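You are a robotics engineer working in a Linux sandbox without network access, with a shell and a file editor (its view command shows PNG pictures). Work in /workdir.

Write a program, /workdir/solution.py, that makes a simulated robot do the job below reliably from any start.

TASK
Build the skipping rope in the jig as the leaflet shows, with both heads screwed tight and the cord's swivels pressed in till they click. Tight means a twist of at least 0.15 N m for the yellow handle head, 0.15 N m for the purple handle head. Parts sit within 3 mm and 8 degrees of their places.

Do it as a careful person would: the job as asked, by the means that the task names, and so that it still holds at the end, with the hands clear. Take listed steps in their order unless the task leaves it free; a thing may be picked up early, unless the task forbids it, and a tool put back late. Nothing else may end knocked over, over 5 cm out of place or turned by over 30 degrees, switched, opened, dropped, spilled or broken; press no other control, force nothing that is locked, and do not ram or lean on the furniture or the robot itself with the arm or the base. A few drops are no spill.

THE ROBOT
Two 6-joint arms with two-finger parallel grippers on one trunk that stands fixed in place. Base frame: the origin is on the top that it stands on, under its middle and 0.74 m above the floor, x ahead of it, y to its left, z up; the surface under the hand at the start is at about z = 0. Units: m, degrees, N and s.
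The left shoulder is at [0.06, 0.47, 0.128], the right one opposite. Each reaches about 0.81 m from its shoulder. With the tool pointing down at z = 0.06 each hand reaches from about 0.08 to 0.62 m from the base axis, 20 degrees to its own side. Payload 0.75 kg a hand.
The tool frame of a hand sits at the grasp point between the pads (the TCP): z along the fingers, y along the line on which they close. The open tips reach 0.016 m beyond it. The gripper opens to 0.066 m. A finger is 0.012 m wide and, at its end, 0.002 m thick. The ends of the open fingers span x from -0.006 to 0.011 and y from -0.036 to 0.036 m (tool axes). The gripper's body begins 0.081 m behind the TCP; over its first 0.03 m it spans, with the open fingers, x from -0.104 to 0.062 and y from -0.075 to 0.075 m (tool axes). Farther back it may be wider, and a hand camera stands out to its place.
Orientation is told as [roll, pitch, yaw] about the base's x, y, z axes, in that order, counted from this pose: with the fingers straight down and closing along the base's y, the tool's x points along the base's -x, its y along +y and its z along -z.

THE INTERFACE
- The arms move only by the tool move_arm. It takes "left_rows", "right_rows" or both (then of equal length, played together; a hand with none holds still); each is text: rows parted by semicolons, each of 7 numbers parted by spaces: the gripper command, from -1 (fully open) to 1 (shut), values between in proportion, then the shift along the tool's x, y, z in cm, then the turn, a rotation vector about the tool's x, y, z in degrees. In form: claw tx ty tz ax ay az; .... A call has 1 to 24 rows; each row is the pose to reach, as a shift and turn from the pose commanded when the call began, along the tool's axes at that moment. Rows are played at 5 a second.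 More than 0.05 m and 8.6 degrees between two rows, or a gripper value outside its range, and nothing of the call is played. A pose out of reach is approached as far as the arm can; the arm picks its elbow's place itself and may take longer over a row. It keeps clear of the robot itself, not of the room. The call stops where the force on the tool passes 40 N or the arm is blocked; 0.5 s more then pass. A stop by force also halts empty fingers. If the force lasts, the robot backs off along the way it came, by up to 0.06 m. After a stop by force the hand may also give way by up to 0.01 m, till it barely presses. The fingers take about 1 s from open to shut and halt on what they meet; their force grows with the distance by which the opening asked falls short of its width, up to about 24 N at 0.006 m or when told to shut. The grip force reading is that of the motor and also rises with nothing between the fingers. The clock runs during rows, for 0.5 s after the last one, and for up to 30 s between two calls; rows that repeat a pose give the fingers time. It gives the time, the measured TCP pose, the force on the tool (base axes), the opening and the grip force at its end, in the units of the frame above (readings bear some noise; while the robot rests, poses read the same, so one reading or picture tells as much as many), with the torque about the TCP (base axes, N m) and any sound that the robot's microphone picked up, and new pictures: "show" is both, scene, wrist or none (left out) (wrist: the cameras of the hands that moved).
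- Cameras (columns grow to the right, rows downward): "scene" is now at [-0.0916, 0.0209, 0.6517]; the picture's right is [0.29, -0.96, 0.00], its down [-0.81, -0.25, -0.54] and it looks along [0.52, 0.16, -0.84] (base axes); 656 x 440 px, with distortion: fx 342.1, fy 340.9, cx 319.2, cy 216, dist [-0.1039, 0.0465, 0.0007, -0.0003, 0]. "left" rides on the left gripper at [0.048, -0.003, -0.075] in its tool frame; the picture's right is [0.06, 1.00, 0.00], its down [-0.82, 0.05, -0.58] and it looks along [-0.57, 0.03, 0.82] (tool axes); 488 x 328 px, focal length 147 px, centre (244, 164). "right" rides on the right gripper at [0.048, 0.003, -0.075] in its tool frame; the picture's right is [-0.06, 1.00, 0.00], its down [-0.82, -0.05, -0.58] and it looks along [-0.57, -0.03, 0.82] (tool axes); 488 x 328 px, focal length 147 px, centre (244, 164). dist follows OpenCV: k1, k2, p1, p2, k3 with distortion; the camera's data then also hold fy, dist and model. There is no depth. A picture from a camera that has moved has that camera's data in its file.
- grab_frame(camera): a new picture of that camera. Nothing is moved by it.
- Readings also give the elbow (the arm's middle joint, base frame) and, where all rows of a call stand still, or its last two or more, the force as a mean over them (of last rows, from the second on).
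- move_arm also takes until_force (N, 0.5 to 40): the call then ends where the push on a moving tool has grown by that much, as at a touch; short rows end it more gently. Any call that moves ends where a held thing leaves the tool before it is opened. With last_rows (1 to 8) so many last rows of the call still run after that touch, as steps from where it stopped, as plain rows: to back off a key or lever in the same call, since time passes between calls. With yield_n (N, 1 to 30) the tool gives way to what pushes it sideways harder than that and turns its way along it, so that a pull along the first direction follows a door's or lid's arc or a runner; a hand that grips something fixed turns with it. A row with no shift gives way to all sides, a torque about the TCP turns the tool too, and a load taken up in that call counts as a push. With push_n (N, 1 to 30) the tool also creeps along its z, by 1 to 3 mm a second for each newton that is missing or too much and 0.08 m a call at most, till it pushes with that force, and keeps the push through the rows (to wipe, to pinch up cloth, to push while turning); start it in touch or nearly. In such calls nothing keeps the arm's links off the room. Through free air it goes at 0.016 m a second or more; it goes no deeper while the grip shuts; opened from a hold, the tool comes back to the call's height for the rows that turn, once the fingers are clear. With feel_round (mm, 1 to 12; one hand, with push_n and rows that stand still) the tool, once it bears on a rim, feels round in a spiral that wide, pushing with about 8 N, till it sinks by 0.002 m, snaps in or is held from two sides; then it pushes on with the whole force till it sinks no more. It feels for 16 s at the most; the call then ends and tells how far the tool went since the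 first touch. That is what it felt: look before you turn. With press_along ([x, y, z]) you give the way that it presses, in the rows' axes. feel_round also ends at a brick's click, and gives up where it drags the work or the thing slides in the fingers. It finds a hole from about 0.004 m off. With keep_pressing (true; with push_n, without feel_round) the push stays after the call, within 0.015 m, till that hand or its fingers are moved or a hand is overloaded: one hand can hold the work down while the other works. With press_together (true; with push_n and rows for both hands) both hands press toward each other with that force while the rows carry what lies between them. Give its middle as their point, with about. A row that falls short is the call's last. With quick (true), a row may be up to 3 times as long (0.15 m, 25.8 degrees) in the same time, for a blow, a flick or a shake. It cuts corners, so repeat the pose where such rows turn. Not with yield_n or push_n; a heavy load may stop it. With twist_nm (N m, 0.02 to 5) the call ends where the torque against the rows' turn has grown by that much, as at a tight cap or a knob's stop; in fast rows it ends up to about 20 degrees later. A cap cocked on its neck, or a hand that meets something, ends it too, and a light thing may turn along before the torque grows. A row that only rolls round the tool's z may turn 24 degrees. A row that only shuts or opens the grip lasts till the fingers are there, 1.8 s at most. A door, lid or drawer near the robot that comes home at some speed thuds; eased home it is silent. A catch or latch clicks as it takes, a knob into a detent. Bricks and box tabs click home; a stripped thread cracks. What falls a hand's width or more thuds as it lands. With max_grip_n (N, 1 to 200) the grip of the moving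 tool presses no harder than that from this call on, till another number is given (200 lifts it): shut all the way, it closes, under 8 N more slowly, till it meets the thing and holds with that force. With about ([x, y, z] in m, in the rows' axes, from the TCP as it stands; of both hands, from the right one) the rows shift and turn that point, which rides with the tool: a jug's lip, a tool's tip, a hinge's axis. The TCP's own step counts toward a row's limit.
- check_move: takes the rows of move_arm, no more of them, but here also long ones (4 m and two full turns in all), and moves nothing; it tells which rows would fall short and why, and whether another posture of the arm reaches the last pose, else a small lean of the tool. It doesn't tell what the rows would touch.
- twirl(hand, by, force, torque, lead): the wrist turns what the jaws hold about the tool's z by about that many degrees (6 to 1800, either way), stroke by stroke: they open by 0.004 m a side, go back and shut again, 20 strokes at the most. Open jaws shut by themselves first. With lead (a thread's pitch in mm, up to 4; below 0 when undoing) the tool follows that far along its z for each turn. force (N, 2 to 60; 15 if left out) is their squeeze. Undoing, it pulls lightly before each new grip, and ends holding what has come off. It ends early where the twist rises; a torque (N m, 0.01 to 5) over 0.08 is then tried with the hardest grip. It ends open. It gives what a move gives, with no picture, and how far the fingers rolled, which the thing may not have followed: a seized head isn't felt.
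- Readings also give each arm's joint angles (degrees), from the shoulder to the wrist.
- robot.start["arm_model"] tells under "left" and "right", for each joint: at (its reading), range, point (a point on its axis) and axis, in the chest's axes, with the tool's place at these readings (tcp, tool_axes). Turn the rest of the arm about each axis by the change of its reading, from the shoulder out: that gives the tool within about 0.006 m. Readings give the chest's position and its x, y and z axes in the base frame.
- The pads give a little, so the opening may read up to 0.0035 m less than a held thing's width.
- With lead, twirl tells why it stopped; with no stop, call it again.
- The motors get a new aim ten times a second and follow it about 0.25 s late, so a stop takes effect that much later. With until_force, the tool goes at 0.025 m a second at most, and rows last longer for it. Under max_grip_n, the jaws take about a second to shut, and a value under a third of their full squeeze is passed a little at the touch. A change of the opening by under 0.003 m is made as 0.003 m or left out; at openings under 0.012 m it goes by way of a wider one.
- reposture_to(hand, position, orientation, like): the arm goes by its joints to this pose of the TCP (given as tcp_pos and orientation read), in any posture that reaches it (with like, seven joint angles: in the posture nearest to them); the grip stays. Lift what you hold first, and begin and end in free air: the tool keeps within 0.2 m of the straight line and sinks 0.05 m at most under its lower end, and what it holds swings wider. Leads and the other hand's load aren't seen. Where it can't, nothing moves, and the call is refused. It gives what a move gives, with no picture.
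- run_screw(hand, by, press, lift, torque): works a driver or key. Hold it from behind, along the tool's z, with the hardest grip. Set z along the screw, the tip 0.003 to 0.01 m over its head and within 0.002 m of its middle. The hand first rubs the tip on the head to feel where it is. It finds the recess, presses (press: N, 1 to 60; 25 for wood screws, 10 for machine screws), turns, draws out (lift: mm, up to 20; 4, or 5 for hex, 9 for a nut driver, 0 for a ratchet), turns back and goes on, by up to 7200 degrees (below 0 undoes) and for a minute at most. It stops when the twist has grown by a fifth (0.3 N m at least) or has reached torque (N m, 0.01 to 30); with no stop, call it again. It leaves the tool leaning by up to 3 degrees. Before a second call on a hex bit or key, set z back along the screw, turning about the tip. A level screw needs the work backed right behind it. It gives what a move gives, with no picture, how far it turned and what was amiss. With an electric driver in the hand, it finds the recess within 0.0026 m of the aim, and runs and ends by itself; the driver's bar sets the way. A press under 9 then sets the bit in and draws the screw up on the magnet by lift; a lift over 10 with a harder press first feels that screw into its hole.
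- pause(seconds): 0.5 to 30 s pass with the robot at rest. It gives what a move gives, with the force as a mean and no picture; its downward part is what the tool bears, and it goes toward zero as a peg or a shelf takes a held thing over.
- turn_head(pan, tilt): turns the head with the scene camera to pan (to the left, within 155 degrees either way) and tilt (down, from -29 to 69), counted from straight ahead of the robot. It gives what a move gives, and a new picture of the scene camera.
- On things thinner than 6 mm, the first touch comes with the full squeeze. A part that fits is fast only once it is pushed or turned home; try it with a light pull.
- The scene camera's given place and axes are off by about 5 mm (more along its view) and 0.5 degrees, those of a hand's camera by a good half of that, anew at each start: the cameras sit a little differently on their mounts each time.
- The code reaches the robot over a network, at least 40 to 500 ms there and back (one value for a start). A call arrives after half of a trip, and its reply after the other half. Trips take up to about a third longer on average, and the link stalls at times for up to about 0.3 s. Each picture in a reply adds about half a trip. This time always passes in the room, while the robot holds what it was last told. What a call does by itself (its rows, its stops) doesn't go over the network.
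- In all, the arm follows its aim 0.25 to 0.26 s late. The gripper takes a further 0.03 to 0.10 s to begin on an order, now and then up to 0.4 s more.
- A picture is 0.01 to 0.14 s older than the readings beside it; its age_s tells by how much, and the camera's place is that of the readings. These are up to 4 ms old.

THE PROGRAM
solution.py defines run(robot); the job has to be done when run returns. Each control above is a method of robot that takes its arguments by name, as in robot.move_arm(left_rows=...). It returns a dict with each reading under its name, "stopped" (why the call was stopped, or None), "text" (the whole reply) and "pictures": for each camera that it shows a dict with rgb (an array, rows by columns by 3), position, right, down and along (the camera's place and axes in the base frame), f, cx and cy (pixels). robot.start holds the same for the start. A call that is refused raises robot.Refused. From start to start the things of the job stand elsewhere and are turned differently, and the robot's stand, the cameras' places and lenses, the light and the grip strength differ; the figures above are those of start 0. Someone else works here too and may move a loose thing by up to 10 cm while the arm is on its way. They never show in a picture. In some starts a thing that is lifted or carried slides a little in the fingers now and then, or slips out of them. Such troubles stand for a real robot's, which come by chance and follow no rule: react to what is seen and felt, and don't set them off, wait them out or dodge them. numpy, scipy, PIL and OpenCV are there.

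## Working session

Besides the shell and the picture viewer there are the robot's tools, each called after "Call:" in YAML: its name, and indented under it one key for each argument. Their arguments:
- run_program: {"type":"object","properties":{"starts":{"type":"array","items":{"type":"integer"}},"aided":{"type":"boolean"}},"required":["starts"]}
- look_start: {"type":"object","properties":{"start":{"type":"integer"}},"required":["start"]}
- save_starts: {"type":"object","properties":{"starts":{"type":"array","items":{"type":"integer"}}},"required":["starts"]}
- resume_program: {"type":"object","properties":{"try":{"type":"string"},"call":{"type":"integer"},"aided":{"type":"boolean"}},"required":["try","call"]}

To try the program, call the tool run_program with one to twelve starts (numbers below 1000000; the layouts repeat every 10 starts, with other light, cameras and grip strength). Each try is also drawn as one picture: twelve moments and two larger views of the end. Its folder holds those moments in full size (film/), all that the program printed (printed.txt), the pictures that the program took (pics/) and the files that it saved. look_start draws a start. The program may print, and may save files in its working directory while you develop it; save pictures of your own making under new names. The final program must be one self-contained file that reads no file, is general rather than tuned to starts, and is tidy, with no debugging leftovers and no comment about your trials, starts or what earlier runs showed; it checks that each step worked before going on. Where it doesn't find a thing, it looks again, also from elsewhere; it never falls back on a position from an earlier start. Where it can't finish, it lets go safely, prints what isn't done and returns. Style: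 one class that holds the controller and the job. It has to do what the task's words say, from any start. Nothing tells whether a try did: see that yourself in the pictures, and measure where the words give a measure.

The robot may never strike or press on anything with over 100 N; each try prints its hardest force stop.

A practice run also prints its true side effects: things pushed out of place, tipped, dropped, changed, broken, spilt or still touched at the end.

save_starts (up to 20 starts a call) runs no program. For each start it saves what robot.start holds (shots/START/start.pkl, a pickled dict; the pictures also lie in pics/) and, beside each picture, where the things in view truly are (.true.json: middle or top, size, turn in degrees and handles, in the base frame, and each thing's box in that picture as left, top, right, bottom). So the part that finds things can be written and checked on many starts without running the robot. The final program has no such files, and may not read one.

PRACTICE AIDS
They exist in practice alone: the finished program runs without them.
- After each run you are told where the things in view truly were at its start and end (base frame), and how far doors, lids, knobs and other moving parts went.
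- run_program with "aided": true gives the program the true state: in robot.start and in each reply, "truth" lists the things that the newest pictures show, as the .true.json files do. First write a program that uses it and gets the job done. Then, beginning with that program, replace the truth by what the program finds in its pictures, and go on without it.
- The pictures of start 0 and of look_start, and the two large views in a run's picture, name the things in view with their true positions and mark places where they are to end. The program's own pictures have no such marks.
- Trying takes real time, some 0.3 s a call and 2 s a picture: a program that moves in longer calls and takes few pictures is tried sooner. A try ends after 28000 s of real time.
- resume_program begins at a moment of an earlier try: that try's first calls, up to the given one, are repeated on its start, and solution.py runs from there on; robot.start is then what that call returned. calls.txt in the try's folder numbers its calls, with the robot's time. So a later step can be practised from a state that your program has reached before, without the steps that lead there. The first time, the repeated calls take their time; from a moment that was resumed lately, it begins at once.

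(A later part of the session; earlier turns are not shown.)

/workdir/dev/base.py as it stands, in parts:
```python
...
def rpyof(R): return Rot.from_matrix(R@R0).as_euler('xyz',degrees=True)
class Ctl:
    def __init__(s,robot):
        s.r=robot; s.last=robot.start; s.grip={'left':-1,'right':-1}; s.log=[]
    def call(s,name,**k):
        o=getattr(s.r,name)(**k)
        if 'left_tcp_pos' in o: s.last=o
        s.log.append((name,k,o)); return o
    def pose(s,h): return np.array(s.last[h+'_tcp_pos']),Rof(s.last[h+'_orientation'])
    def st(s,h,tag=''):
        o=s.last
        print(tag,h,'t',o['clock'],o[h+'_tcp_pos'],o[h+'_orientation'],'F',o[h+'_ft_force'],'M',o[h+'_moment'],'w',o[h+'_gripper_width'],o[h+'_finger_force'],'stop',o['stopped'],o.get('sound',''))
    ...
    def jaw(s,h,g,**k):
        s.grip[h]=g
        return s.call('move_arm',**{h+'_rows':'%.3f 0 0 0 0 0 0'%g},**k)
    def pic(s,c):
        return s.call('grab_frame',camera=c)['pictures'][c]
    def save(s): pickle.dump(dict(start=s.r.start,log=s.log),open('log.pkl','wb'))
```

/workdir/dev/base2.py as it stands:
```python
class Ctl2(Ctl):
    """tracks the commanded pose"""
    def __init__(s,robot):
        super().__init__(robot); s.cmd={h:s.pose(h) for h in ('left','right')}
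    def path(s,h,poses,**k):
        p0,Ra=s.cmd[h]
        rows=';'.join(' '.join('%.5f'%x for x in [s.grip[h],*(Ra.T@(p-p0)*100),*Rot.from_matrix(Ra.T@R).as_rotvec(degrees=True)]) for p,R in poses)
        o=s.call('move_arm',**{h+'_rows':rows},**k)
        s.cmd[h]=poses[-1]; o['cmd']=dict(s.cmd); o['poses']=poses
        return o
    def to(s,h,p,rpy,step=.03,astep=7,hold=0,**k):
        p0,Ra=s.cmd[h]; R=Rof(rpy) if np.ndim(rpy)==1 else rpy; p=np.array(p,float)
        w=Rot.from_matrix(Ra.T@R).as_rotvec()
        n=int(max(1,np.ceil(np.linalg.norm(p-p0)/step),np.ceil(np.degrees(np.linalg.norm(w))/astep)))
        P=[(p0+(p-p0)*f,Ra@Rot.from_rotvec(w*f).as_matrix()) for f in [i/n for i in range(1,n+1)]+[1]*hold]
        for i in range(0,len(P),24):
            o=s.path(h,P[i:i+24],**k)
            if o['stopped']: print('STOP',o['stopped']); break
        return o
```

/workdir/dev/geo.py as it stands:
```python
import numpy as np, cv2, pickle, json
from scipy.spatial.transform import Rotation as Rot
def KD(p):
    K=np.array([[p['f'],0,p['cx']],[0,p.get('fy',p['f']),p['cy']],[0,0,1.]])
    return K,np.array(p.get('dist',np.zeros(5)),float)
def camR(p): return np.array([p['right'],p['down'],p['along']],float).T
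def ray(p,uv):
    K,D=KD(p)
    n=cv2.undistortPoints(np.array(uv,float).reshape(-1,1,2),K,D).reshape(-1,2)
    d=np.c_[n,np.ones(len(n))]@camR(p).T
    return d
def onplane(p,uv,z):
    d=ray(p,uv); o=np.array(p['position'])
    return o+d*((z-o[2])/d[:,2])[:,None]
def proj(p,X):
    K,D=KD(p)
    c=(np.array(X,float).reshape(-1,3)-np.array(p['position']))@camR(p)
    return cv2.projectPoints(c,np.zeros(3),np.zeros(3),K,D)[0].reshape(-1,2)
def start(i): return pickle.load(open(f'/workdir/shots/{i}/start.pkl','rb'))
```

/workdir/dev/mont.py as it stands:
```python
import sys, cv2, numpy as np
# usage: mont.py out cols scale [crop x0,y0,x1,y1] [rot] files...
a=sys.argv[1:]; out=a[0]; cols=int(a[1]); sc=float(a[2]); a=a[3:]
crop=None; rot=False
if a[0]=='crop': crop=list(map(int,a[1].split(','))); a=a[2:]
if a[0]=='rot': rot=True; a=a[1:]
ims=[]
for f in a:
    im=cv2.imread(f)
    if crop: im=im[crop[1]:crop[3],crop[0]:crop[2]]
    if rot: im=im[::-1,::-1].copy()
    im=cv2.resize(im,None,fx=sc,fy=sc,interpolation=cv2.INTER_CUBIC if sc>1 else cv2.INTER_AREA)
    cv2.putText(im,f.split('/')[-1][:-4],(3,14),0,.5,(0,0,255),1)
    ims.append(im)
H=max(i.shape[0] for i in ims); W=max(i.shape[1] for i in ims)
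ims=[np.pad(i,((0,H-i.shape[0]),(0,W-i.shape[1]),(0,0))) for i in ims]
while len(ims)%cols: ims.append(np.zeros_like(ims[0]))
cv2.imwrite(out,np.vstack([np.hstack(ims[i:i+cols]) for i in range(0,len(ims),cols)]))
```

```bash
cd /workdir; python3 -c "import matplotlib" ; cat >> dev/geo.py <<'EOF'
np.set_printoptions(precision=4, suppress=True, linewidth=200)
R0=np.diag([-1.,1,-1])
def Rof(rpy): return Rot.from_euler('xyz',rpy,degrees=True).as_matrix()@R0
def rpyof(R): return Rot.from_matrix(R@R0).as_euler('xyz',degrees=True)
def rv(w): return Rot.from_rotvec(w).as_matrix()
def vr(R): return Rot.from_matrix(R).as_rotvec()
J6=[0,1,3,4,5,6]
class Kin:
    def __init__(s,st,h):
        m=st['arm_model'][h]; c=np.array([0,0,.128])
        s.q0=np.radians(m['at'])[J6]; s.pt=np.array(m['point'])[J6]+c; s.ax=np.array(m['axis'])[J6]; s.ax/=np.linalg.norm(s.ax,axis=1)[:,None]
        s.p=np.array(m['tcp'])+c; s.R=Rot.from_matrix(np.array(m['tool_axes']).T).as_matrix(); s.rng=np.radians(m['range'])[J6]
    def fk(s,q):
        R=np.eye(3); t=np.zeros(3); A=[];P=[]
        for i in range(6):
            a=R@s.ax[i]; p=R@s.pt[i]+t; A.append(a);P.append(p)
            Q=rv(a*(q[i]-s.q0[i])); R=Q@R; t=Q@(t-p)+p
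        p=R@s.p+t; A=np.array(A);P=np.array(P); s.P=P; s.A=A
        return p,R@s.R,np.vstack([np.cross(A,p-P).T,A.T])
    def ik(s,p,R,q):
        q=q.copy()
        for i in range(60):
            a,B,J=s.fk(q); e=np.r_[p-a,vr(R@B.T)]
            if np.abs(e).max()<1e-6: return q
            d=np.linalg.solve(J.T@J+1e-6*np.eye(6),J.T@e); q+=d*min(1,.4/np.abs(d).max())
        return None
def plot(fn,series,W=1400,H=170):
    ims=[]
    for name,ys in series:
        im=np.full((H,W,3),255,np.uint8); ys=[np.asarray(y,float) for y in ys]
        lo=min(np.nanmin(y) for y in ys); hi=max(np.nanmax(y) for y in ys)+1e-9
        if lo<0<hi: y0=int(H-8-(0-lo)/(hi-lo)*(H-16)); cv2.line(im,(0,y0),(W,y0),(200,200,200))
        for y,c in zip(ys,[(200,0,0),(0,0,220),(0,150,0),(0,150,200),(150,0,150),(0,0,0)]):
            pts=np.c_[np.linspace(5,W-5,len(y)),H-8-(y-lo)/(hi-lo)*(H-16)]; pts=pts[np.isfinite(pts[:,1])].astype(np.int32)
            cv2.polylines(im,[pts],False,c,1)
            for p in pts: cv2.circle(im,tuple(map(int,p)),2,c,-1)
        cv2.putText(im,f'{name} [{lo:.3f},{hi:.3f}]',(5,14),0,.5,(0,0,0)); im[-1]=0; ims.append(im)
    cv2.imwrite(fn,np.vstack(ims))
EOF
cat > dev/a1.py <<'EOF'
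import sys; sys.path.insert(0,'dev')
from geo import *
S=[[] for i in range(6)];S2=[]
for r in ['004_start8','004_start0','004_start3']:
    d=pickle.load(open(f'runs/{r}/log.pkl','rb')); K=Kin(d['start'],'left')
    Q=[];C=[]
    for n,k,o in d['log']:
        if n!='move_arm': continue
        q=np.radians(o['left_joint angles'])[J6]
        qc=K.ik(*o['cmd']['left'],q); Q.append(q);C.append(qc)
    Q=np.degrees(Q);C=np.degrees(C)
    n=len(Q)-120
    for j in range(6):
        e=(C-Q)[1:n,j]; dq=np.diff(C[:n,j])
        print(r,j,'up %.2f+-%.2f down %.2f+-%.2f'%(e[dq>3].mean(),e[dq>3].std(),e[dq<-3].mean(),e[dq<-3].std()))
        if r[-1]=='8': S[j].append(C[n-1:,j]-C[n-1,j])
        S[j].append(Q[n-1:,j]-C[n-1,j])
plot('v/a.png',[(f'j{j}',S[j]) for j in range(6)])
EOF
python3 dev/a1.py
```

```text
004_start8 0 up 0.01+-0.24 down -0.22+-0.17
004_start8 1 up 0.17+-0.23 down -0.44+-0.33
004_start8 2 up 0.24+-0.36 down -0.48+-0.24
004_start8 3 up 0.32+-0.34 down 0.11+-0.24
004_start8 4 up 0.12+-0.21 down -0.32+-0.21
004_start8 5 up 0.06+-0.28 down -0.42+-0.20
004_start0 0 up -0.04+-0.15 down -0.10+-0.14
004_start0 1 up 0.35+-0.21 down -0.30+-0.38
004_start0 2 up 0.14+-0.41 down -0.63+-0.31
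004_start0 3 up 0.24+-0.34 down 0.14+-0.33
004_start0 4 up 0.25+-0.29 down -0.09+-0.18
004_start0 5 up -0.01+-0.20 down -0.19+-0.29
004_start3 0 up -0.03+-0.26 down -0.07+-0.25
004_start3 1 up 0.19+-0.24 down -0.56+-0.33
004_start3 2 up 0.28+-0.38 down -0.43+-0.28
004_start3 3 up 0.05+-0.27 down -0.02+-0.23
004_start3 4 up 0.09+-0.24 down -0.32+-0.17
004_start3 5 up 0.11+-0.34 down -0.36+-0.27Traceback (most recent call last):
  File "<string>", line 1, in <module>
    import matplotlib
ModuleNotFoundError: No module named 'matplotlib'
```

View /workdir/v/a.png

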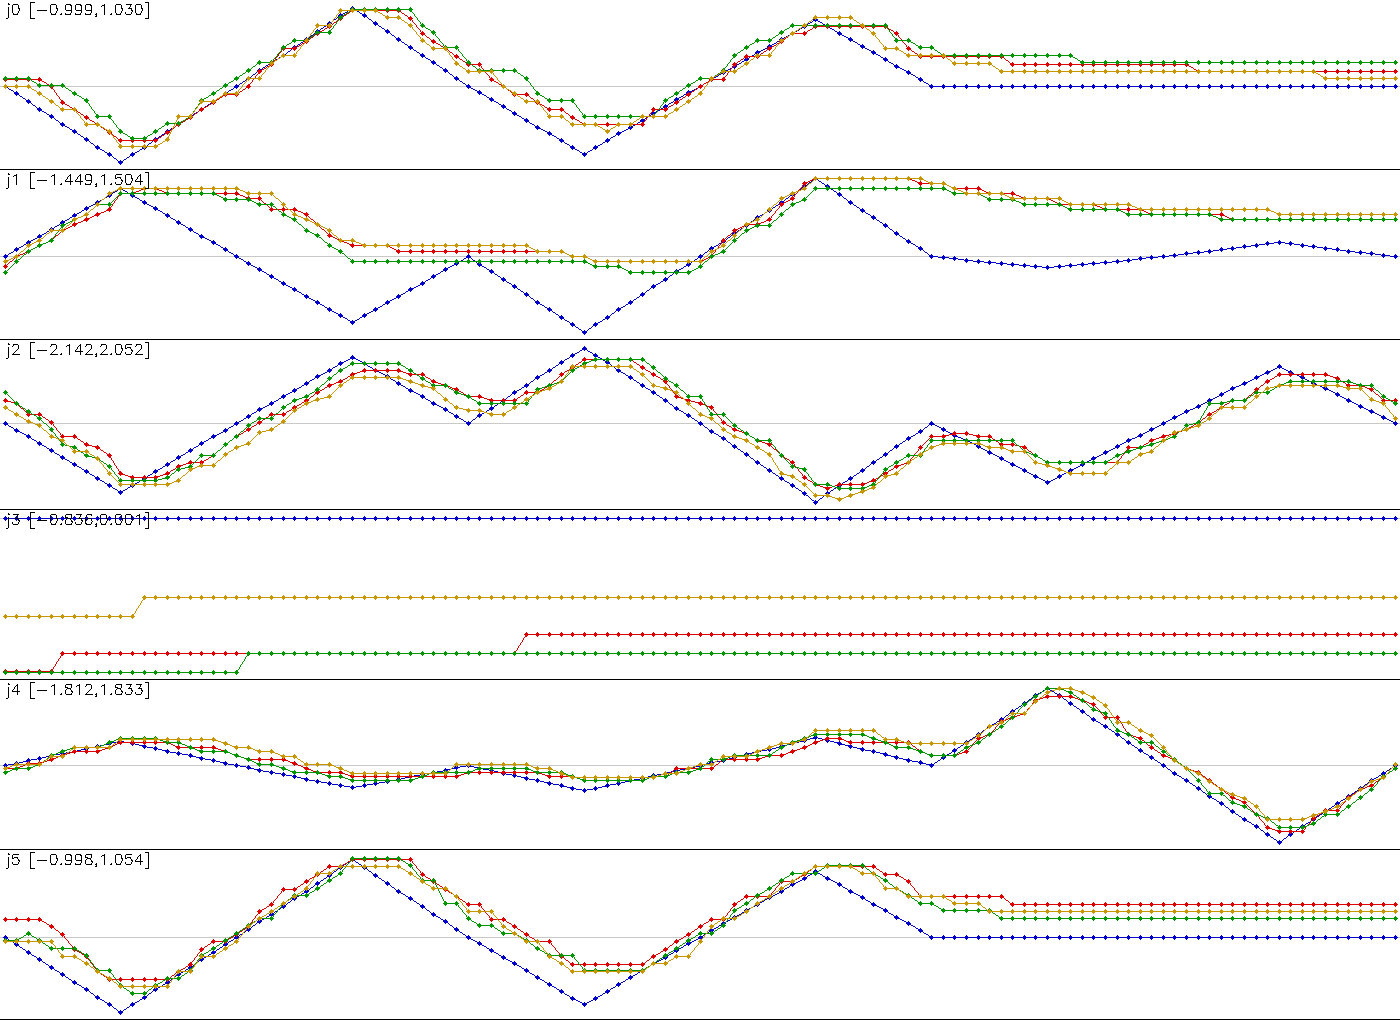

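```bash
cd /workdir; cat > dev/fit.py <<'EOF'
from geo import *
from scipy.optimize import least_squares
from scipy.ndimage import map_coordinates
def masks(rgb):
    f=rgb.astype(np.float32); r,g,b=f[...,0],f[...,1],f[...,2]; s=f.max(2)+25
    return (np.minimum(r,g*1.25)-b)/s, (np.minimum(r*1.15,b)-g)/s
def blobs(rgb):
    y,p=masks(rgb); out=[]
    for col,m in (('yellow',y>.3),('purple',p>.12)):
        cs,_=cv2.findContours(m.astype(np.uint8),cv2.RETR_EXTERNAL,cv2.CHAIN_APPROX_NONE)
        for c in cs:
            M=cv2.moments(cv2.convexHull(c))
            if M['m00']>20: out.append((col,M['m10']/M['m00'],M['m01']/M['m00'],M['m00']))
    return out
def pj(cam,X):
    c=(X-cam[0])@cam[1]; return c[...,:2]/np.maximum(c[...,2:],1e-3)*cam[2]+cam[3]
TH=np.linspace(0,2*np.pi,72,endpoint=False); CIRC=np.c_[np.cos(TH),np.sin(TH),0*TH]
def lathe(prof): return np.vstack([CIRC*r+[0,0,z] for r,z in prof])
def outline(uv,step=2):
    h=cv2.convexHull(uv.astype(np.float32),returnPoints=False)[:,0]
    a=h;b=np.roll(h,-1); d=uv[b]-uv[a]; L=np.linalg.norm(d,axis=1); cum=np.r_[0,np.cumsum(L)]
    t=np.linspace(0,cum[-1],int(np.clip(cum[-1]/step,12,200)),endpoint=False); i=np.searchsorted(cum,t,'right')-1
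    w=(t-cum[i])/L[i]; n=np.c_[d[i,1],-d[i,0]]/L[i,None]
    if (n*(uv[a[i]]-uv.mean(0))).sum()<0: n=-n
    return a[i],b[i],w,n
def sample(img,P):
    return cv2.remap(img,P[...,0].astype(np.float32),P[...,1].astype(np.float32),cv2.INTER_CUBIC,borderMode=cv2.BORDER_REPLICATE)
def edges(img,uv,n,col,rng):
    t=np.arange(-rng-2.5,rng+2.51,.25); S=sample(img,uv[:,None]+n[:,None]*t[None,:,None])
    m=masks(S)[0 if col=='yellow' else 1]/(.3 if col=='yellow' else .12)
    G=np.linalg.norm(S[:,4:]-S[:,:-4],axis=2); G=np.pad(G,((0,0),(2,2)))
    k=np.arange(10,len(t)-10)
    ok=(m[:,k-7]>1)&(m[:,k+7]<.7)&(S[:,k+9].max(2)>70)
    sc=np.where(ok,G[:,k],0); j=k[sc.argmax(1)]; r=np.arange(len(uv))
    good=sc.max(1)>8
    win=j[:,None]+np.arange(-7,8); g=G[r[:,None],win]; g=np.maximum(g-.5*g.max(1,keepdims=True),0)+1e-9
    return (g*t[win]).sum(1)/g.sum(1),good&(uv[:,0]>4)&(uv[:,1]>4)&(uv[:,0]<img.shape[1]-5)&(uv[:,1]<img.shape[0]-5)
EOF
cat > dev/a2.py <<'EOF'
import sys; sys.path.insert(0,'dev')
from fit import *
for run in sys.argv[1:]:
    d=pickle.load(open(f'runs/{run}/log.pkl','rb'))
    rings=[(t['name'].split()[0],np.array(t['centre'][:2]+[0])) for t in d['start']['truth'] if 'ring' in t['name']]
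    V=[]
    for n,k,o in d['log']:
        if n=='move_arm': last=o
        if n=='grab_frame': V.append(dict(p=o['pictures']['left'],o=last))
    C0=np.array([243.5,163.5]); F=146.9
    def cam(v,x,f=F,c0=C0): return (v['p']['position']+x[:3],rv(x[3:6])@v['R'],f,c0)
    X=np.array([r[1] for r in rings]); prof=lambda r,h:[(r-.001,0),(r,.001),(r,h-.001),(r-.001,h)]
    for v in V:
        v['R']=Rot.from_matrix(camR(v['p'])).as_matrix(); B=blobs(v['p']['rgb']); v['img']=v['p']['rgb'].astype(np.float32)
        bu=np.array([b[1:3] for b in B]); same=np.array([[b[0]==r[0] for b in B] for r in rings])
        x=np.zeros(6)
        for s in [15,8,4,2]:
            uv=pj(cam(v,x),X+[0,0,.0085]); D=np.linalg.norm(uv[:,None]-bu,axis=2)+1e3*~same; j=D.argmin(1); ok=D.min(1)<s*2
            x=least_squares(lambda x:np.r_[(pj(cam(v,x),X+[0,0,.0085])-bu[j])[ok].ravel()/s*3,x[:3]/.01,x[3:]/.1],x,loss='cauchy').x
        v['x']=x; v['n']=ok.sum()
    V=[v for v in V if v['n']>=5]
    g=np.array([.015,.017,F,*C0]); X0=X.copy()
    for it in range(3):
        for v in V:
            c=cam(v,v['x'],g[2],g[3:5]); M=lathe(prof(*g[:2])); O=[]
            for i,r in enumerate(rings):
                if ((X[i]-c[0])@c[1])[2]<.04: continue
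                uv=pj(c,M+X[i]); a,b,w,n=outline(uv); u=uv[a]*(1-w[:,None])+uv[b]*w[:,None]
                t,ok=edges(v['img'],u,n,r[0],3 if it==0 else 1.5)
                if ok.mean()>.6: O.append(np.c_[np.full(len(a),i),a,b,w,n,((u+n*t[:,None])*n).sum(1)][ok])
            v['O']=np.vstack(O)
        def res(v,x,X,g):
            O=v['O']; M=lathe(prof(*g[:2])); i,a,b=O[:,:3].astype(int).T; w=O[:,3:4]
            c=cam(v,x,g[2],g[3:5])
            return ((pj(c,M[a]+X[i])*(1-w)+pj(c,M[b]+X[i])*w)*O[:,4:6]).sum(1)-O[:,6]+(g[5] if len(g)>5 else 0)
        if len(g)==5: g=np.r_[g,0]
        for gn in range(3):
            nP=6*len(V)+20+6; H=np.zeros((nP,nP)); bb=np.zeros(nP); allr=[]
            for k,v in enumerate(V):
                z=np.r_[v['x'],X[:,:2].ravel(),g]; f=lambda z:res(v,z[:6],np.c_[z[6:26].reshape(-1,2),np.zeros(10)],z[26:])
                r=f(z); Jm=np.array([(f(z+1e-6*e)-r)/1e-6 for e in np.eye(len(z))]).T; w=1/(1+(r/.3)**2)/.3**2
                idx=np.r_[6*k:6*k+6,nP-26:nP]; H[np.ix_(idx,idx)]+=Jm.T@(Jm*w[:,None]); bb[idx]+=Jm.T@(r*w); allr.append(r)
            idx=np.arange(nP-26,nP-6); H[idx,idx]+=1/.0003**2; bb[idx]+=(X-X0)[:,:2].ravel()/.0003**2
            dz=-np.linalg.solve(H,bb)
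            for k,v in enumerate(V): v['x']=v['x']+dz[6*k:6*k+6]
            X[:,:2]+=dz[-26:-6].reshape(-1,2); g=g+dz[-6:]
        print(run,len(V),g*[1000,1000,1,1,1,1],np.median(np.abs(np.concatenate(allr))))
    sd=np.sqrt(np.diag(np.linalg.inv(H)))
    out=[]
    for k,v in enumerate(V):
        o=v['o']; c=cam(v,v['x'])
        out.append(dict(q=np.radians(o['left_joint angles'])[J6],tcp=np.array(o['left_tcp_pos']),Rt=Rof(o['left_orientation']),cp=v['p']['position'],cR=v['R'],tp=c[0],tR=c[1],sd=sd[6*k:6*k+6],cmd=o['cmd']['left'],poses=o['poses']))
        if k<8: print(np.round(np.degrees(out[-1]['q'])),'dp',np.round(v['x'][:3]*1e3,1),'dw',np.round(np.degrees(v['x'][3:]),2),'tcp',np.round(1e3*(c[0]+rv(v['x'][3:])@(out[-1]['tcp']-v['p']['position'])-out[-1]['tcp']),1),np.round(sd[6*k]*1e3,2))
    pickle.dump(out,open(f'dev/cal_{run}.pkl','wb'))
EOF
python3 dev/a2.py 004_start8 004_start0 004_start3
```

```text
004_start8 27 [ 14.8012  16.0984 146.2502 243.4329 163.0146  -0.3208] 0.14586825686450183
004_start8 27 [ 14.8755  16.1622 146.3825 243.5075 163.182   -0.3656] 0.12841985386817212
004_start8 27 [ 14.8704  16.1597 146.2905 243.5447 163.1282  -0.3622] 0.12805762301517243
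[ 33.   1. 115.  -0.  64.  73.] dp [-0.2 -2.6 -2. ] dw [-1.02 -1.72  1.22] tcp [ 1.3 -3.1 -1.5] 0.28
[ 21. -15. 118. -20.  77. -46.] dp [-0.3 -3.5 -2.8] dw [-0.9  -2.32  0.52] tcp [ 3.1 -4.5 -1.2] 0.57
[32. 15. 76. 15. 98. 29.] dp [-1.2 -4.3 -4.7] dw [-0.35 -1.65  1.78] tcp [ 1.6 -4.  -3.8] 0.75
[ 31. -11. 129.  -0.  62.  38.] dp [ 0.2 -2.9 -2.5] dw [-0.83 -1.72  1.2 ] tcp [ 2.3 -3.  -1.2] 0.35
[ 31.   2.  85.  -6. 109.  37.] dp [-1.3 -2.7 -5.1] dw [-0.43 -2.34  1.07] tcp [ 1.4 -2.6 -3.9] 0.96
[ -3. -19. 108.  -0.  91. -34.] dp [-0.2 -0.8 -3.2] dw [ 0.4  -2.09  1.4 ] tcp [ 3.   0.7 -1.7] 1.05
[ 39.  -4. 111. -14.  77.  48.] dp [-0.1 -3.4 -2.6] dw [-1.32 -1.9   0.77] tcp [ 1.8 -4.2 -1.3] 0.56
[  9. -21. 116.  -8. 101. -53.] dp [-4.  -1.5 -4.3] dw [ 0.11 -2.88  0.99] tcp [ 0.7 -1.1 -3.9] 0.96
004_start0 31 [ 14.8185  16.7322 147.0242 243.5473 163.5084  -0.1662] 0.1346426875357225
004_start0 31 [ 14.8827  16.8419 147.0985 243.5494 163.574   -0.2037] 0.12472636671904525
004_start0 31 [ 14.8882  16.8407 147.1178 243.5648 163.5969  -0.208 ] 0.12637555249111984
[ 33.   1. 114.  -0.  64.  73.] dp [-2.9 -2.2 -5. ] dw [ 1.03 -3.79 -2.28] tcp [ 3.2 -2.5 -1.7] 0.3
[ 21. -15. 119. -19.  77. -45.] dp [ 0.  -3.2  0.1] dw [ 1.84 -3.55 -2.59] tcp [ 4.2 -2.   1.5] 0.45
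[32. 15. 76. 15. 98. 29.] dp [-5.2 -5.7 -8.5] dw [ 1.62 -4.06 -0.37] tcp [ 0.7 -3.5 -6.7] 0.48
[ 31. -11. 128.  -0.  63.  38.] dp [-1.6 -1.4 -5.5] dw [ 1.21 -3.89 -2.4 ] tcp [ 3.8 -2.  -1.9] 0.24
[ 31.   2.  85.  -6. 109.  37.] dp [-3.2 -5.4 -7.9] dw [ 2.02 -4.23 -1.15] tcp [ 3.1 -3.4 -4.3] 0.85
[ 31.   0. 113.  -7.  70.   1.] dp [-0.4 -3.1 -3.9] dw [ 1.03 -3.7  -2.55] tcp [ 3.9 -3.7 -1.2] 0.29
[ -3. -19. 108.  -0.  91. -35.] dp [-1.4  1.4 -2.4] dw [ 3.41 -2.61 -0.89] tcp [ 1.8  5.3 -1.6] 0.64
[ 39.  -5. 111. -14.  77.  48.] dp [-1.1 -3.6 -4.9] dw [ 0.89 -4.01 -2.43] tcp [ 4.5 -5.  -0.5] 0.39
004_start3 30 [ 14.8289  16.2288 146.6779 243.4164 163.3194  -0.2458] 0.14305450494931635
004_start3 30 [ 14.9045  16.3866 146.7968 243.3884 163.4613  -0.2953] 0.1276223383221975
004_start3 30 [ 14.9059  16.3874 146.8373 243.3836 163.504   -0.2954] 0.12863373985142823
[ 33.   0. 114.  -0.  65.  72.] dp [ 1.1  0.4 -2.3] dw [ 1.03 -0.4   0.5 ] tcp [ 1.4  2.  -1.5] 0.32
[ 21. -15. 119. -19.  77. -46.] dp [-1.9 -1.6 -0.4] dw [ 1.72 -1.67  0.72] tcp [ 0.7  1.3 -0. ] 1.71
[32. 16. 75. 16. 99. 29.] dp [ 0.3 -2.4 -3.1] dw [ 2.02 -0.25  0.9 ] tcp [ 0.8  1.  -3.4] 0.54
[ 31. -10. 128.   0.  63.  38.] dp [ 2.   0.3 -1.8] dw [ 1.32 -0.12  0.36] tcp [ 2.1  2.4 -1.4] 0.38
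[ 31.   2.  86.  -6. 108.  37.] dp [ 1.  -2.3 -2.8] dw [ 1.94 -0.79  1.19] tcp [ 1.5  1.  -1.3] 0.87
[ 31.   0. 113.  -7.  70.   1.] dp [ 1.8 -1.9 -1.5] dw [ 1.82 -0.55  0.53] tcp [ 2.7  1.  -1.4] 0.47
[ -2. -19. 108.  -0.  91. -34.] dp [-1.   0.5 -1.4] dw [1.65 0.01 1.13] tcp [-0.6  3.5 -2. ] 1.47
[ 39.  -4. 111. -14.  77.  48.] dp [ 1.9 -0.9 -2.2] dw [ 1.31 -0.98  0.77] tcp [ 2.7  1.4 -0.7] 0.47
```

```bash
cd /workdir; sed -i 's/dz=-np.linalg.solve(H,bb)/idx=np.arange(nP-4,nP-1); H[idx,idx]+=1e8; bb[idx]+=1e8*(g[2:5]-[F,*C0]); dz=-np.linalg.solve(H,bb)/; s/sd=sd\[6\*k:6\*k+6\],/sd=sd[6*k:6*k+6],H=H[6*k:6*k+6,6*k:6*k+6],/; s/if k<8: print/if k<0: print/' dev/a2.py; python3 dev/a2.py 004_start8 004_start0 004_start3 >/dev/null; cat > dev/a3.py <<'EOF'
import sys; sys.path.insert(0,'dev')
from fit import *
def grav(K,q):
    p,R,J=K.fk(q); P=K.P;A=K.A
    coms=[((P[1]+P[2])/2,.8,1),((P[2]+P[3])/2,.35,2),((P[3]+P[4])/2,.4,3),(P[4]*.5+P[5]*.5,.15,4),(P[5]+R[:,0]*0.0,.5,5)]
    return np.array([sum(A[j]@np.cross(c-P[j],[0,0,-9.8*m]) for c,m,l in coms if l>=j) for j in range(6)])
for run in ['004_start8','004_start0','004_start3']:
    D=pickle.load(open(f'dev/cal_{run}.pkl','rb')); st=start(int(run[-1])); K=Kin(st,'left')
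    for v in D:
        v['q']=K.ik(v['tcp'],v['Rt'],v['q']); v['g']=grav(K,v['q']); v['L']=np.linalg.cholesky(np.linalg.inv(np.linalg.inv(v['H'])+np.diag([.0002]*3+[.001]*3)**2)).T
        qs=[K.ik(*P,v['q']) for P in v['poses'][-3:-1]]; v['dir']=np.sign(qs[1]-qs[0]) if len(qs)>1 else np.zeros(6)
    blocks=dict(off=6,cam=6,base=3,flex=6,back=6,gback=6,scale=6,btilt=3,sin=6,cos=6,link=3)
    sig=dict(off=.05,cam=[.003]*3+[.05]*3,base=.01,flex=.03,back=.01,gback=.01,scale=.02,btilt=.02,sin=.02,cos=.02,link=.01)
    for use in [['cam'],['off','cam'],['off','cam','base'],['off','cam','flex'],['off','cam','base','flex'],['off','cam','flex','back'],['off','cam','flex','gback'],['off','cam','flex','scale'],['off','cam','flex','base','btilt','link'],list(blocks)]:
        def un(x):
            o={k:np.zeros(n) for k,n in blocks.items()}; i=0
            for k in use: o[k]=x[i:i+blocks[k]]*sig[k]; i+=blocks[k]
            return o
        def err(x):
            o=un(x); E=[]
            for v in D:
                q=v['q']; p,R,_=K.fk(q+o['off']+o['flex']*v['g']+o['back']*v['dir']+o['gback']*np.tanh(v['g']/.03)+o['scale']*(q-K.q0)+o['sin']*np.sin(q)+o['cos']*np.cos(q))
                p=p+(K.P[2]-K.P[1])*o['link'][0]+(K.P[4]-K.P[2])*o['link'][1]
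                B=rv(o['btilt']); p=B@(p-K.P[0])+K.P[0]+o['base']; R=B@R
                cp=p+R@(v['Rt'].T@(v['cp']-v['tcp'])+o['cam'][:3]); cR=R@rv(o['cam'][3:])@v['Rt'].T@v['cR']
                E.append(np.r_[cp-v['tp'],vr(cR@v['tR'].T)])
            return np.array(E)
        n=sum(blocks[k] for k in use)
        s=least_squares(lambda x:np.r_[np.concatenate([v['L']@e for v,e in zip(D,err(x))]),x],np.zeros(n),max_nfev=6)
        E=err(s.x); print(run,use,'chi %.2f'%np.sqrt(2*s.cost/(6*len(D))),np.round(np.median(np.abs(E),0)*([1e3]*3+[57.3]*3),2))
        if len(use) in(3,4) and 'flex' in use and 'base' not in use:
            o=un(s.x); print('     ',{k:np.round(o[k]*([1e3]*3+[57.3]*3 if k=='cam' else 1e3 if k=='base' else 57.3),2).tolist() for k in use})
EOF
python3 dev/a3.py
```

```text
004_start8 ['cam'] chi 9.11 [1.29 1.92 0.78 0.73 0.52 0.13]
004_start8 ['off', 'cam'] chi 3.32 [0.96 1.   0.4  0.13 0.11 0.04]
004_start8 ['off', 'cam', 'base'] chi 0.97 [0.46 0.24 0.23 0.05 0.09 0.03]
004_start8 ['off', 'cam', 'flex'] chi 2.87 [0.67 0.91 0.34 0.15 0.19 0.03]
      {'off': [0.58, -1.14, -0.16, -0.39, -1.95, 2.82], 'cam': [0.16, 1.74, 0.12, 0.09, -0.17, 0.88], 'flex': [-0.0, 0.18, 0.27, 1.57, 0.29, 0.0]}
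004_start8 ['off', 'cam', 'base', 'flex'] chi 0.95 [0.44 0.28 0.27 0.05 0.11 0.02]
004_start8 ['off', 'cam', 'flex', 'back'] chi 2.70 [0.73 0.98 0.23 0.17 0.17 0.06]
      {'off': [0.53, -1.22, 0.37, -0.36, -1.97, 2.35], 'cam': [0.06, 1.19, 0.18, 0.03, -0.18, 0.46], 'flex': [-0.0, 0.19, 0.11, 1.21, 0.74, -0.0], 'back': [0.07, -0.03, -0.0, -0.04, 0.1, 0.03]}
004_start8 ['off', 'cam', 'flex', 'gback'] chi 2.83 [0.72 0.78 0.35 0.12 0.19 0.03]
      {'off': [0.59, -1.09, -0.13, -0.41, -1.96, 3.18], 'cam': [0.14, 2.05, 0.12, 0.09, -0.16, 1.23], 'flex': [-0.0, 0.18, 0.26, -0.02, 0.11, 0.0], 'gback': [0.0, -0.04, -0.0, 0.2, 0.03, 0.0]}
004_start8 ['off', 'cam', 'flex', 'scale'] chi 2.41 [0.54 0.76 0.32 0.11 0.16 0.09]
      {'off': [0.36, -0.39, -1.68, -0.32, -1.68, 3.07], 'cam': [-0.49, 2.03, 1.92, 0.04, -0.16, 1.21], 'flex': [-0.0, -0.21, 0.7, -5.09, 0.08, 0.0], 'scale': [0.56, 2.44, 0.24, -3.73, -0.08, 0.12]}
004_start8 ['off', 'cam', 'flex', 'base', 'btilt', 'link'] chi 0.76 [0.35 0.34 0.18 0.07 0.11 0.02]
004_start8 ['off', 'cam', 'base', 'flex', 'back', 'gback', 'scale', 'btilt', 'sin', 'cos', 'link'] chi 0.74 [0.33 0.34 0.21 0.07 0.11 0.02]
004_start0 ['cam'] chi 16.81 [1.84 2.72 1.32 1.3  1.18 0.61]
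004_start0 ['off', 'cam'] chi 4.09 [1.37 1.47 0.87 0.16 0.15 0.06]
004_start0 ['off', 'cam', 'base'] chi 0.91 [0.37 0.36 0.33 0.06 0.08 0.03]
004_start0 ['off', 'cam', 'flex'] chi 3.46 [0.88 1.34 0.6  0.19 0.15 0.04]
      {'off': [1.72, -1.51, 0.99, -3.46, -2.52, -6.7], 'cam': [-0.29, -7.09, 1.56, 0.08, -0.23, -7.58], 'flex': [-0.0, 0.21, 0.01, 1.97, 0.39, 0.0]}
004_start0 ['off', 'cam', 'base', 'flex'] chi 0.89 [0.35 0.38 0.34 0.07 0.08 0.03]
004_start0 ['off', 'cam', 'flex', 'back'] chi 3.31 [0.67 1.38 0.4  0.21 0.14 0.08]
      {'off': [1.69, -1.63, 1.56, -3.44, -2.53, -6.66], 'cam': [-0.53, -7.18, 1.58, 0.05, -0.23, -7.51], 'flex': [-0.0, 0.23, -0.16, 1.61, 0.91, -0.0], 'back': [0.08, -0.03, -0.0, -0.03, 0.08, 0.03]}
004_start0 ['off', 'cam', 'flex', 'gback'] chi 3.39 [0.91 1.37 0.58 0.21 0.16 0.04]
      {'off': [1.72, -1.47, 0.99, -3.49, -2.54, -7.32], 'cam': [-0.44, -7.59, 1.55, 0.07, -0.21, -8.2], 'flex': [0.0, 0.21, -0.0, -0.26, -0.02, -0.0], 'gback': [-0.0, -0.06, 0.04, 0.28, 0.06, 0.0]}
004_start0 ['off', 'cam', 'flex', 'scale'] chi 2.85 [0.69 1.07 0.58 0.17 0.17 0.13]
      {'off': [1.51, -0.99, 1.18, -3.38, -2.21, -5.56], 'cam': [-0.85, -6.08, 2.95, 0.05, -0.24, -6.32], 'flex': [-0.0, 0.03, -0.08, -5.92, 1.21, -0.0], 'scale': [0.71, 1.01, -0.01, -4.26, 0.13, 0.17]}
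004_start0 ['off', 'cam', 'flex', 'base', 'btilt', 'link'] chi 0.75 [0.45 0.34 0.3  0.07 0.1  0.02]
004_start0 ['off', 'cam', 'base', 'flex', 'back', 'gback', 'scale', 'btilt', 'sin', 'cos', 'link'] chi 0.72 [0.42 0.34 0.29 0.08 0.08 0.03]
004_start3 ['cam'] chi 6.30 [0.51 0.8  0.75 0.43 0.53 0.27]
004_start3 ['off', 'cam'] chi 0.91 [0.42 0.4  0.23 0.11 0.09 0.01]
004_start3 ['off', 'cam', 'base'] chi 0.83 [0.39 0.37 0.3  0.11 0.08 0.01]
004_start3 ['off', 'cam', 'flex'] chi 0.88 [0.45 0.43 0.24 0.09 0.09 0.01]
      {'off': [0.53, 0.24, -0.1, -1.5, -0.06, 1.56], 'cam': [-0.98, -0.07, 0.53, -0.23, 0.37, -0.09], 'flex': [0.0, -0.02, 0.03, -0.27, -0.05, 0.0]}
004_start3 ['off', 'cam', 'base', 'flex'] chi 0.81 [0.35 0.31 0.3  0.09 0.09 0.01]
004_start3 ['off', 'cam', 'flex', 'back'] chi 0.87 [0.44 0.41 0.22 0.09 0.09 0.02]
      {'off': [0.53, 0.25, -0.14, -1.5, -0.07, 1.49], 'cam': [-0.98, -0.13, 0.5, -0.23, 0.37, -0.16], 'flex': [0.0, -0.03, 0.05, -0.18, -0.06, -0.0], 'back': [-0.0, 0.02, 0.0, 0.01, 0.01, -0.0]}
004_start3 ['off', 'cam', 'flex', 'gback'] chi 0.87 [0.45 0.43 0.23 0.09 0.09 0.01]
      {'off': [0.53, 0.23, -0.1, -1.5, -0.06, 1.5], 'cam': [-0.98, -0.13, 0.54, -0.23, 0.36, -0.15], 'flex': [0.0, -0.02, 0.03, 0.07, 0.01, -0.0], 'gback': [-0.0, 0.01, -0.0, -0.04, -0.01, 0.0]}
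004_start3 ['off', 'cam', 'flex', 'scale'] chi 0.85 [0.42 0.38 0.23 0.08 0.09 0.02]
      {'off': [0.54, 0.28, -0.32, -1.5, -0.08, 1.24], 'cam': [-0.97, -0.31, 0.32, -0.23, 0.37, -0.42], 'flex': [-0.0, -0.04, 0.11, 1.81, -0.16, 0.0], 'scale': [-0.05, 0.17, 0.06, 1.17, 0.04, -0.01]}
004_start3 ['off', 'cam', 'flex', 'base', 'btilt', 'link'] chi 0.66 [0.32 0.24 0.23 0.07 0.07 0.01]
004_start3 ['off', 'cam', 'base', 'flex', 'back', 'gback', 'scale', 'btilt', 'sin', 'cos', 'link'] chi 0.64 [0.33 0.23 0.19 0.06 0.07 0.01]
```

```bash
cd /workdir; sed -i "s/^class Ctl:/_f=open('out.txt','w')\ndef print(*a): _f.write(' '.join(map(str,a))+'\\\\n'); _f.flush()\nclass Ctl:/" dev/base.py; cat > dev/e3.py <<'EOF'
def tilt(az,t,yaw=0): return Rot.from_euler('z',az,degrees=True).as_matrix()@Rot.from_euler('y',-t,degrees=True).as_matrix()@Rot.from_euler('z',yaw,degrees=True).as_matrix()@R0
def run(robot):
    c=Ctl2(robot); rng=np.random.default_rng(0)
    try:
        c.to('left',[.3,.4,.25],[0,0,0]); c.to('right',[.35,-.3,.25],[0,-20,40])
        for g in [-.5,0,.5,1,-1]:
            for h in ('left','right'):
                c.jaw(h,g); c.st(h); c.pic(h)
        for p,R in [([.4,.33,.1],tilt(0,0)),([.41,.33,.07],tilt(-30,0)),([.38,.33,.08],tilt(-10,40)),([.37,.46,.07],tilt(0,20)),([.33,.41,.05],tilt(0,0)),([.3,.3,.15],tilt(-40,0)),
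                    ([.3,.15,.2],tilt(0,0)),([.28,.15,.12],tilt(-10,0)),([.3,.2,.14],tilt(-60,0)),([.33,.22,.1],tilt(-90,0)),([.36,.2,.12],tilt(-135,0)),([.3,.2,.1],tilt(-50,30)),([.27,.15,.08],tilt(-20,25)),([.32,.11,.06],tilt(-30,0)),([.3,.1,.22],tilt(-60,0)),([.3,.4,.25],tilt(0,0))]:
            c.to('left',p,R,hold=2); c.st('left'); c.pic('left')
        for p,R in [([.27,-.15,.22],tilt(0,0)),([.27,-.15,.2],tilt(50,0)),([.3,-.15,.18],tilt(110,0)),([.29,-.1,.17],tilt(0,0)),([.29,-.22,.17],tilt(0,0)),([.29,-.2,.07],tilt(0,0)),([.27,-.22,.07],tilt(40,30)),([.25,-.2,.07],tilt(20,45)),([.29,-.26,.07],tilt(80,40)),([.26,-.17,.15],tilt(50,45)),([.28,-.1,.22],tilt(60,45)),([.32,.07,.18],tilt(65,45)),([.32,.11,.12],tilt(65,45)),([.32,.08,.22],tilt(65,30)),([.3,-.3,.25],tilt(30,0))]:
            c.to('right',p,R,hold=2); c.st('right'); c.pic('right')
        for pan,t in [(20,55),(40,45),(0,65),(20,69)]:
            o=c.call('turn_head',pan=pan,tilt=t)
    finally: c.save()
EOF
cat dev/base.py dev/base2.py dev/e3.py > solution.py; head -12 solution.py | tail -5
```

```text
def print(*a): _f.write(' '.join(map(str,a))+'\n'); _f.flush()
class Ctl:
    def __init__(s,robot):
        s.r=robot; s.last=robot.start; s.grip={'left':-1,'right':-1}; s.log=[]
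    def call(s,name,**k):
```

Call:
run_program:
  starts: [18]
  aided: true

```text
start 18: the program ran to its end; ended at 106 s after 88 calls; force stops 0; side effects: none; picture: runs/005_start18/film.png
truly, at the start (base frame, m): yellow handle core middle [0.292, -0.102, 0.072], turned -92.0 degrees; purple handle core middle [0.294, -0.042, 0.072], turned -92.0 degrees; purple foam ring middle [0.195, 0.508, 0.009], turned -107.0 degrees; yellow foam ring middle [0.266, 0.476, 0.009], turned -101.0 degrees; purple foam ring middle [0.179, 0.195, 0.009], turned -50.0 degrees; yellow foam ring middle [0.217, 0.251, 0.009], turned -61.0 degrees; yellow foam ring middle [0.226, 0.305, 0.009], turned -107.0 degrees; purple foam ring middle [0.334, 0.406, 0.009], turned -89.0 degrees; yellow foam ring middle [0.291, 0.603, 0.009], turned -103.0 degrees; purple foam ring middle [0.352, 0.209, 0.009], turned -82.0 degrees; yellow foam ring middle [0.319, 0.533, 0.009], turned -82.0 degrees; purple foam ring middle [0.375, 0.349, 0.009], turned -68.0 degrees; skip counter middle [0.428, 0.362, 0.017], turned -85.0 degrees; yellow handle head middle [0.425, 0.303, 0.019], turned -85.0 degrees; yellow swivel middle [0.29, -0.162, 0.026], turned -92.0 degrees; purple handle head middle [0.388, 0.475, 0.019], turned -81.0 degrees
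truly, at the end (base frame, m): yellow handle core middle [0.292, -0.102, 0.072], turned -91.0 degrees; purple handle core middle [0.294, -0.042, 0.072], turned -92.0 degrees; purple foam ring middle [0.195, 0.508, 0.009], turned -107.0 degrees; yellow foam ring middle [0.266, 0.476, 0.009], turned -101.0 degrees; purple foam ring middle [0.179, 0.195, 0.009], turned -50.0 degrees; yellow foam ring middle [0.217, 0.251, 0.009], turned -61.0 degrees; yellow foam ring middle [0.226, 0.305, 0.009], turned -107.0 degrees; purple foam ring middle [0.334, 0.406, 0.009], turned -89.0 degrees; yellow foam ring middle [0.291, 0.603, 0.009], turned -103.0 degrees; purple foam ring middle [0.352, 0.209, 0.009], turned -82.0 degrees; yellow foam ring middle [0.319, 0.533, 0.009], turned -82.0 degrees; purple foam ring middle [0.375, 0.349, 0.009], turned -68.0 degrees; skip counter middle [0.428, 0.362, 0.017], turned -85.0 degrees; yellow handle head middle [0.425, 0.303, 0.019], turned -85.0 degrees; yellow swivel middle [0.29, -0.162, 0.026], turned -92.0 degrees; purple handle head middle [0.388, 0.475, 0.019], turned -81.0 degrees
```

```bash
cd /workdir; P=runs/005_start18/pics; L=($(ls $P/*left.png)); R=($(ls $P/*right.png)); python3 dev/mont.py v/a.png 3 1.1 ${L[1]} ${L[2]} ${L[4]} ${L[7]} ${L[8]} ${L[10]} ${L[13]} ${L[18]} ${L[19]} ${R[9]} ${R[13]} ${R[16]}; grep -c STOP runs/005_start18/out.txt; head -10 runs/005_start18/out.txt | sed 's/.* w / /'
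```

```text
0
 0.0501 0.1 stop None 
 0.0501 0.0 stop None 
 0.033 0.0 stop None 
 0.033 0.1 stop None 
 0.017 0.1 stop None 
 0.017 0.0 stop None 
 0.0 25.1 stop None 
 0.0 25.0 stop None 
 0.066 0.1 stop None 
 0.0657 0.1 stop None 
```

View /workdir/v/a.png

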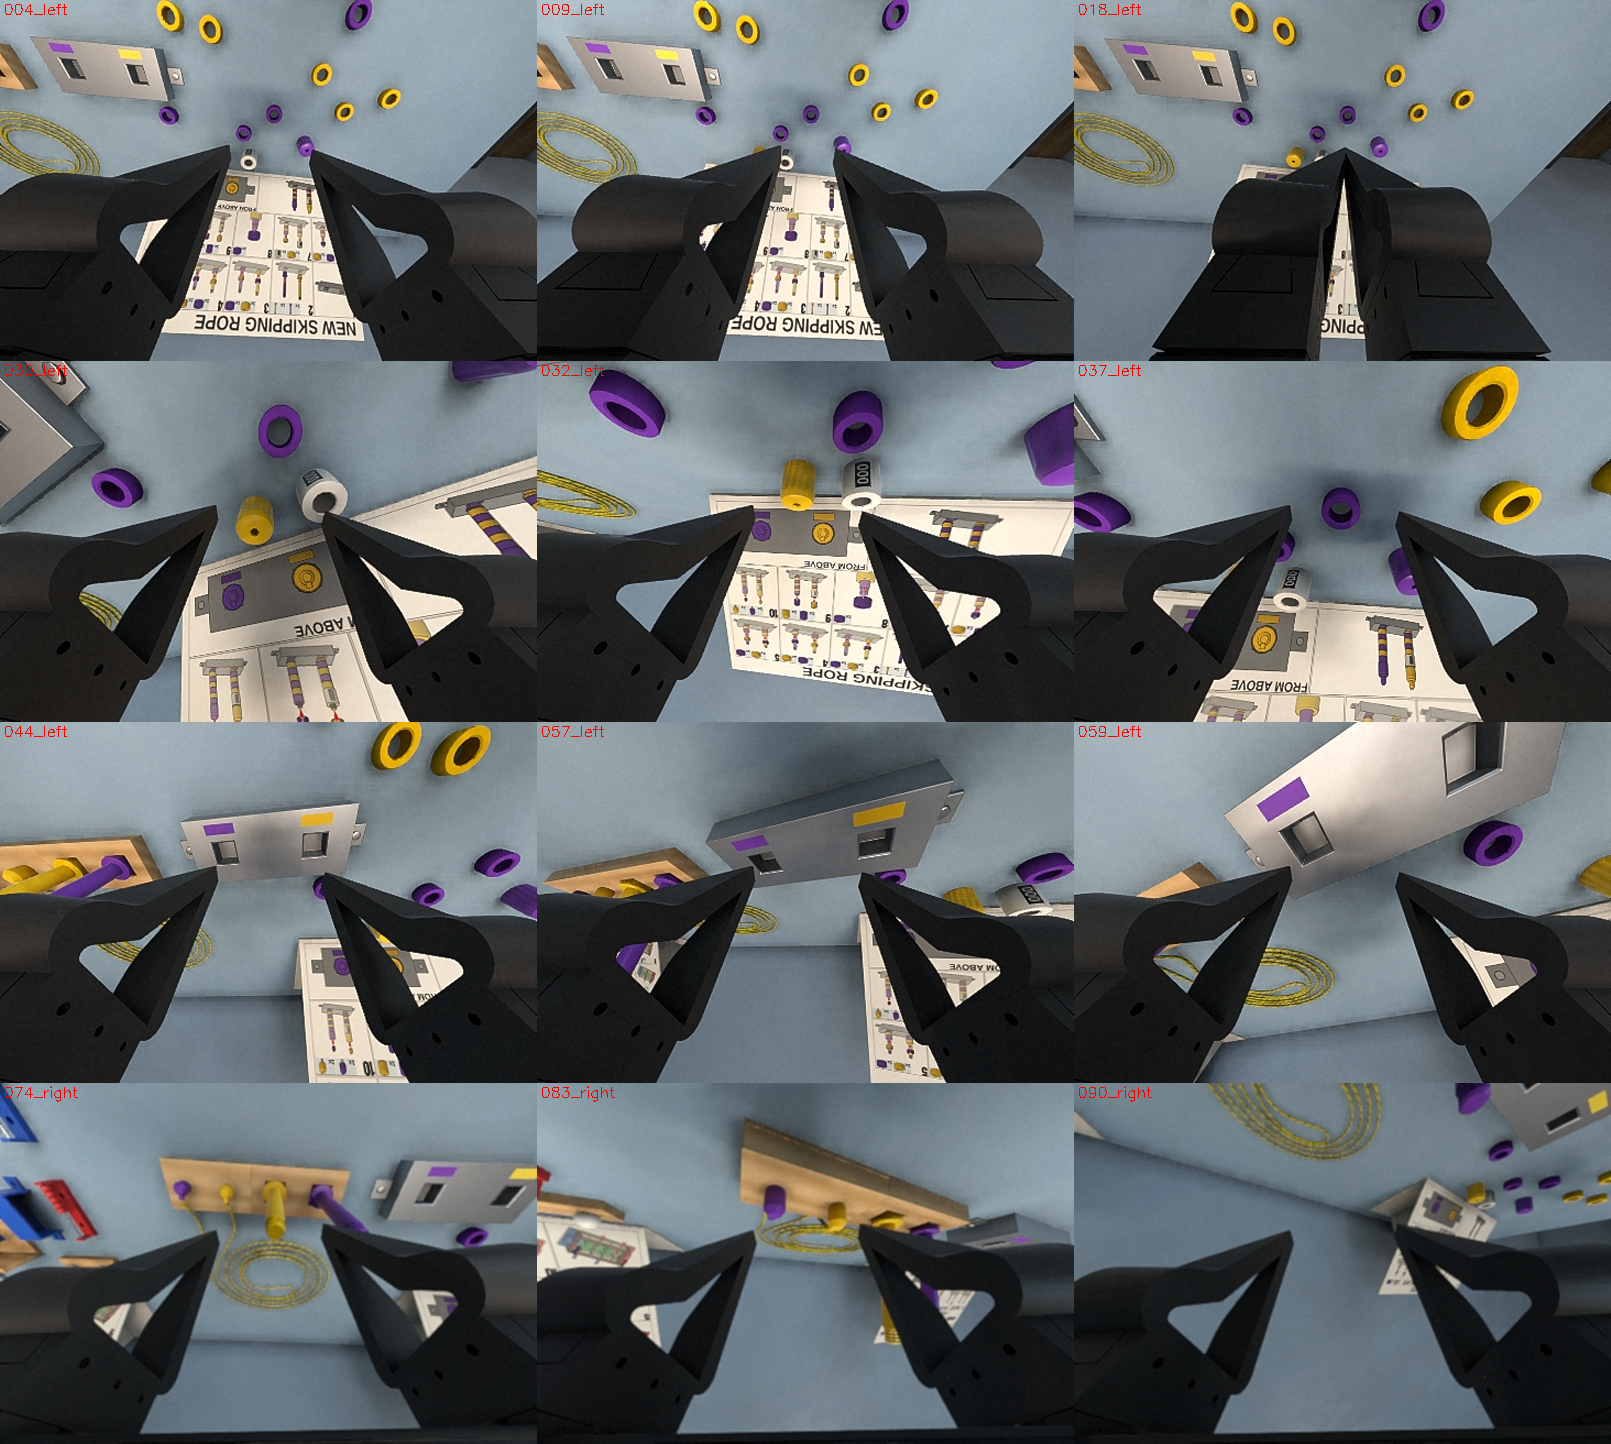

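```bash
cd /workdir; cat > /tmp/z.py <<'EOF'
import cv2, numpy as np
P='runs/005_start18/pics/'
def z(f,x0,y0,x1,y1,s,g=1):
    im=cv2.imread(P+f)[y0:y1,x0:x1]; im=(255*(im/255.)**g).astype(np.uint8); return cv2.resize(im,None,fx=s,fy=s,interpolation=cv2.INTER_CUBIC)
cv2.imwrite('v/a.png',np.vstack([z('044_left.png',100,60,400,328,5,.6),z('059_left.png',120,0,420,100,5)]))
EOF
python3 /tmp/z.py
```

```text
(no output)
```

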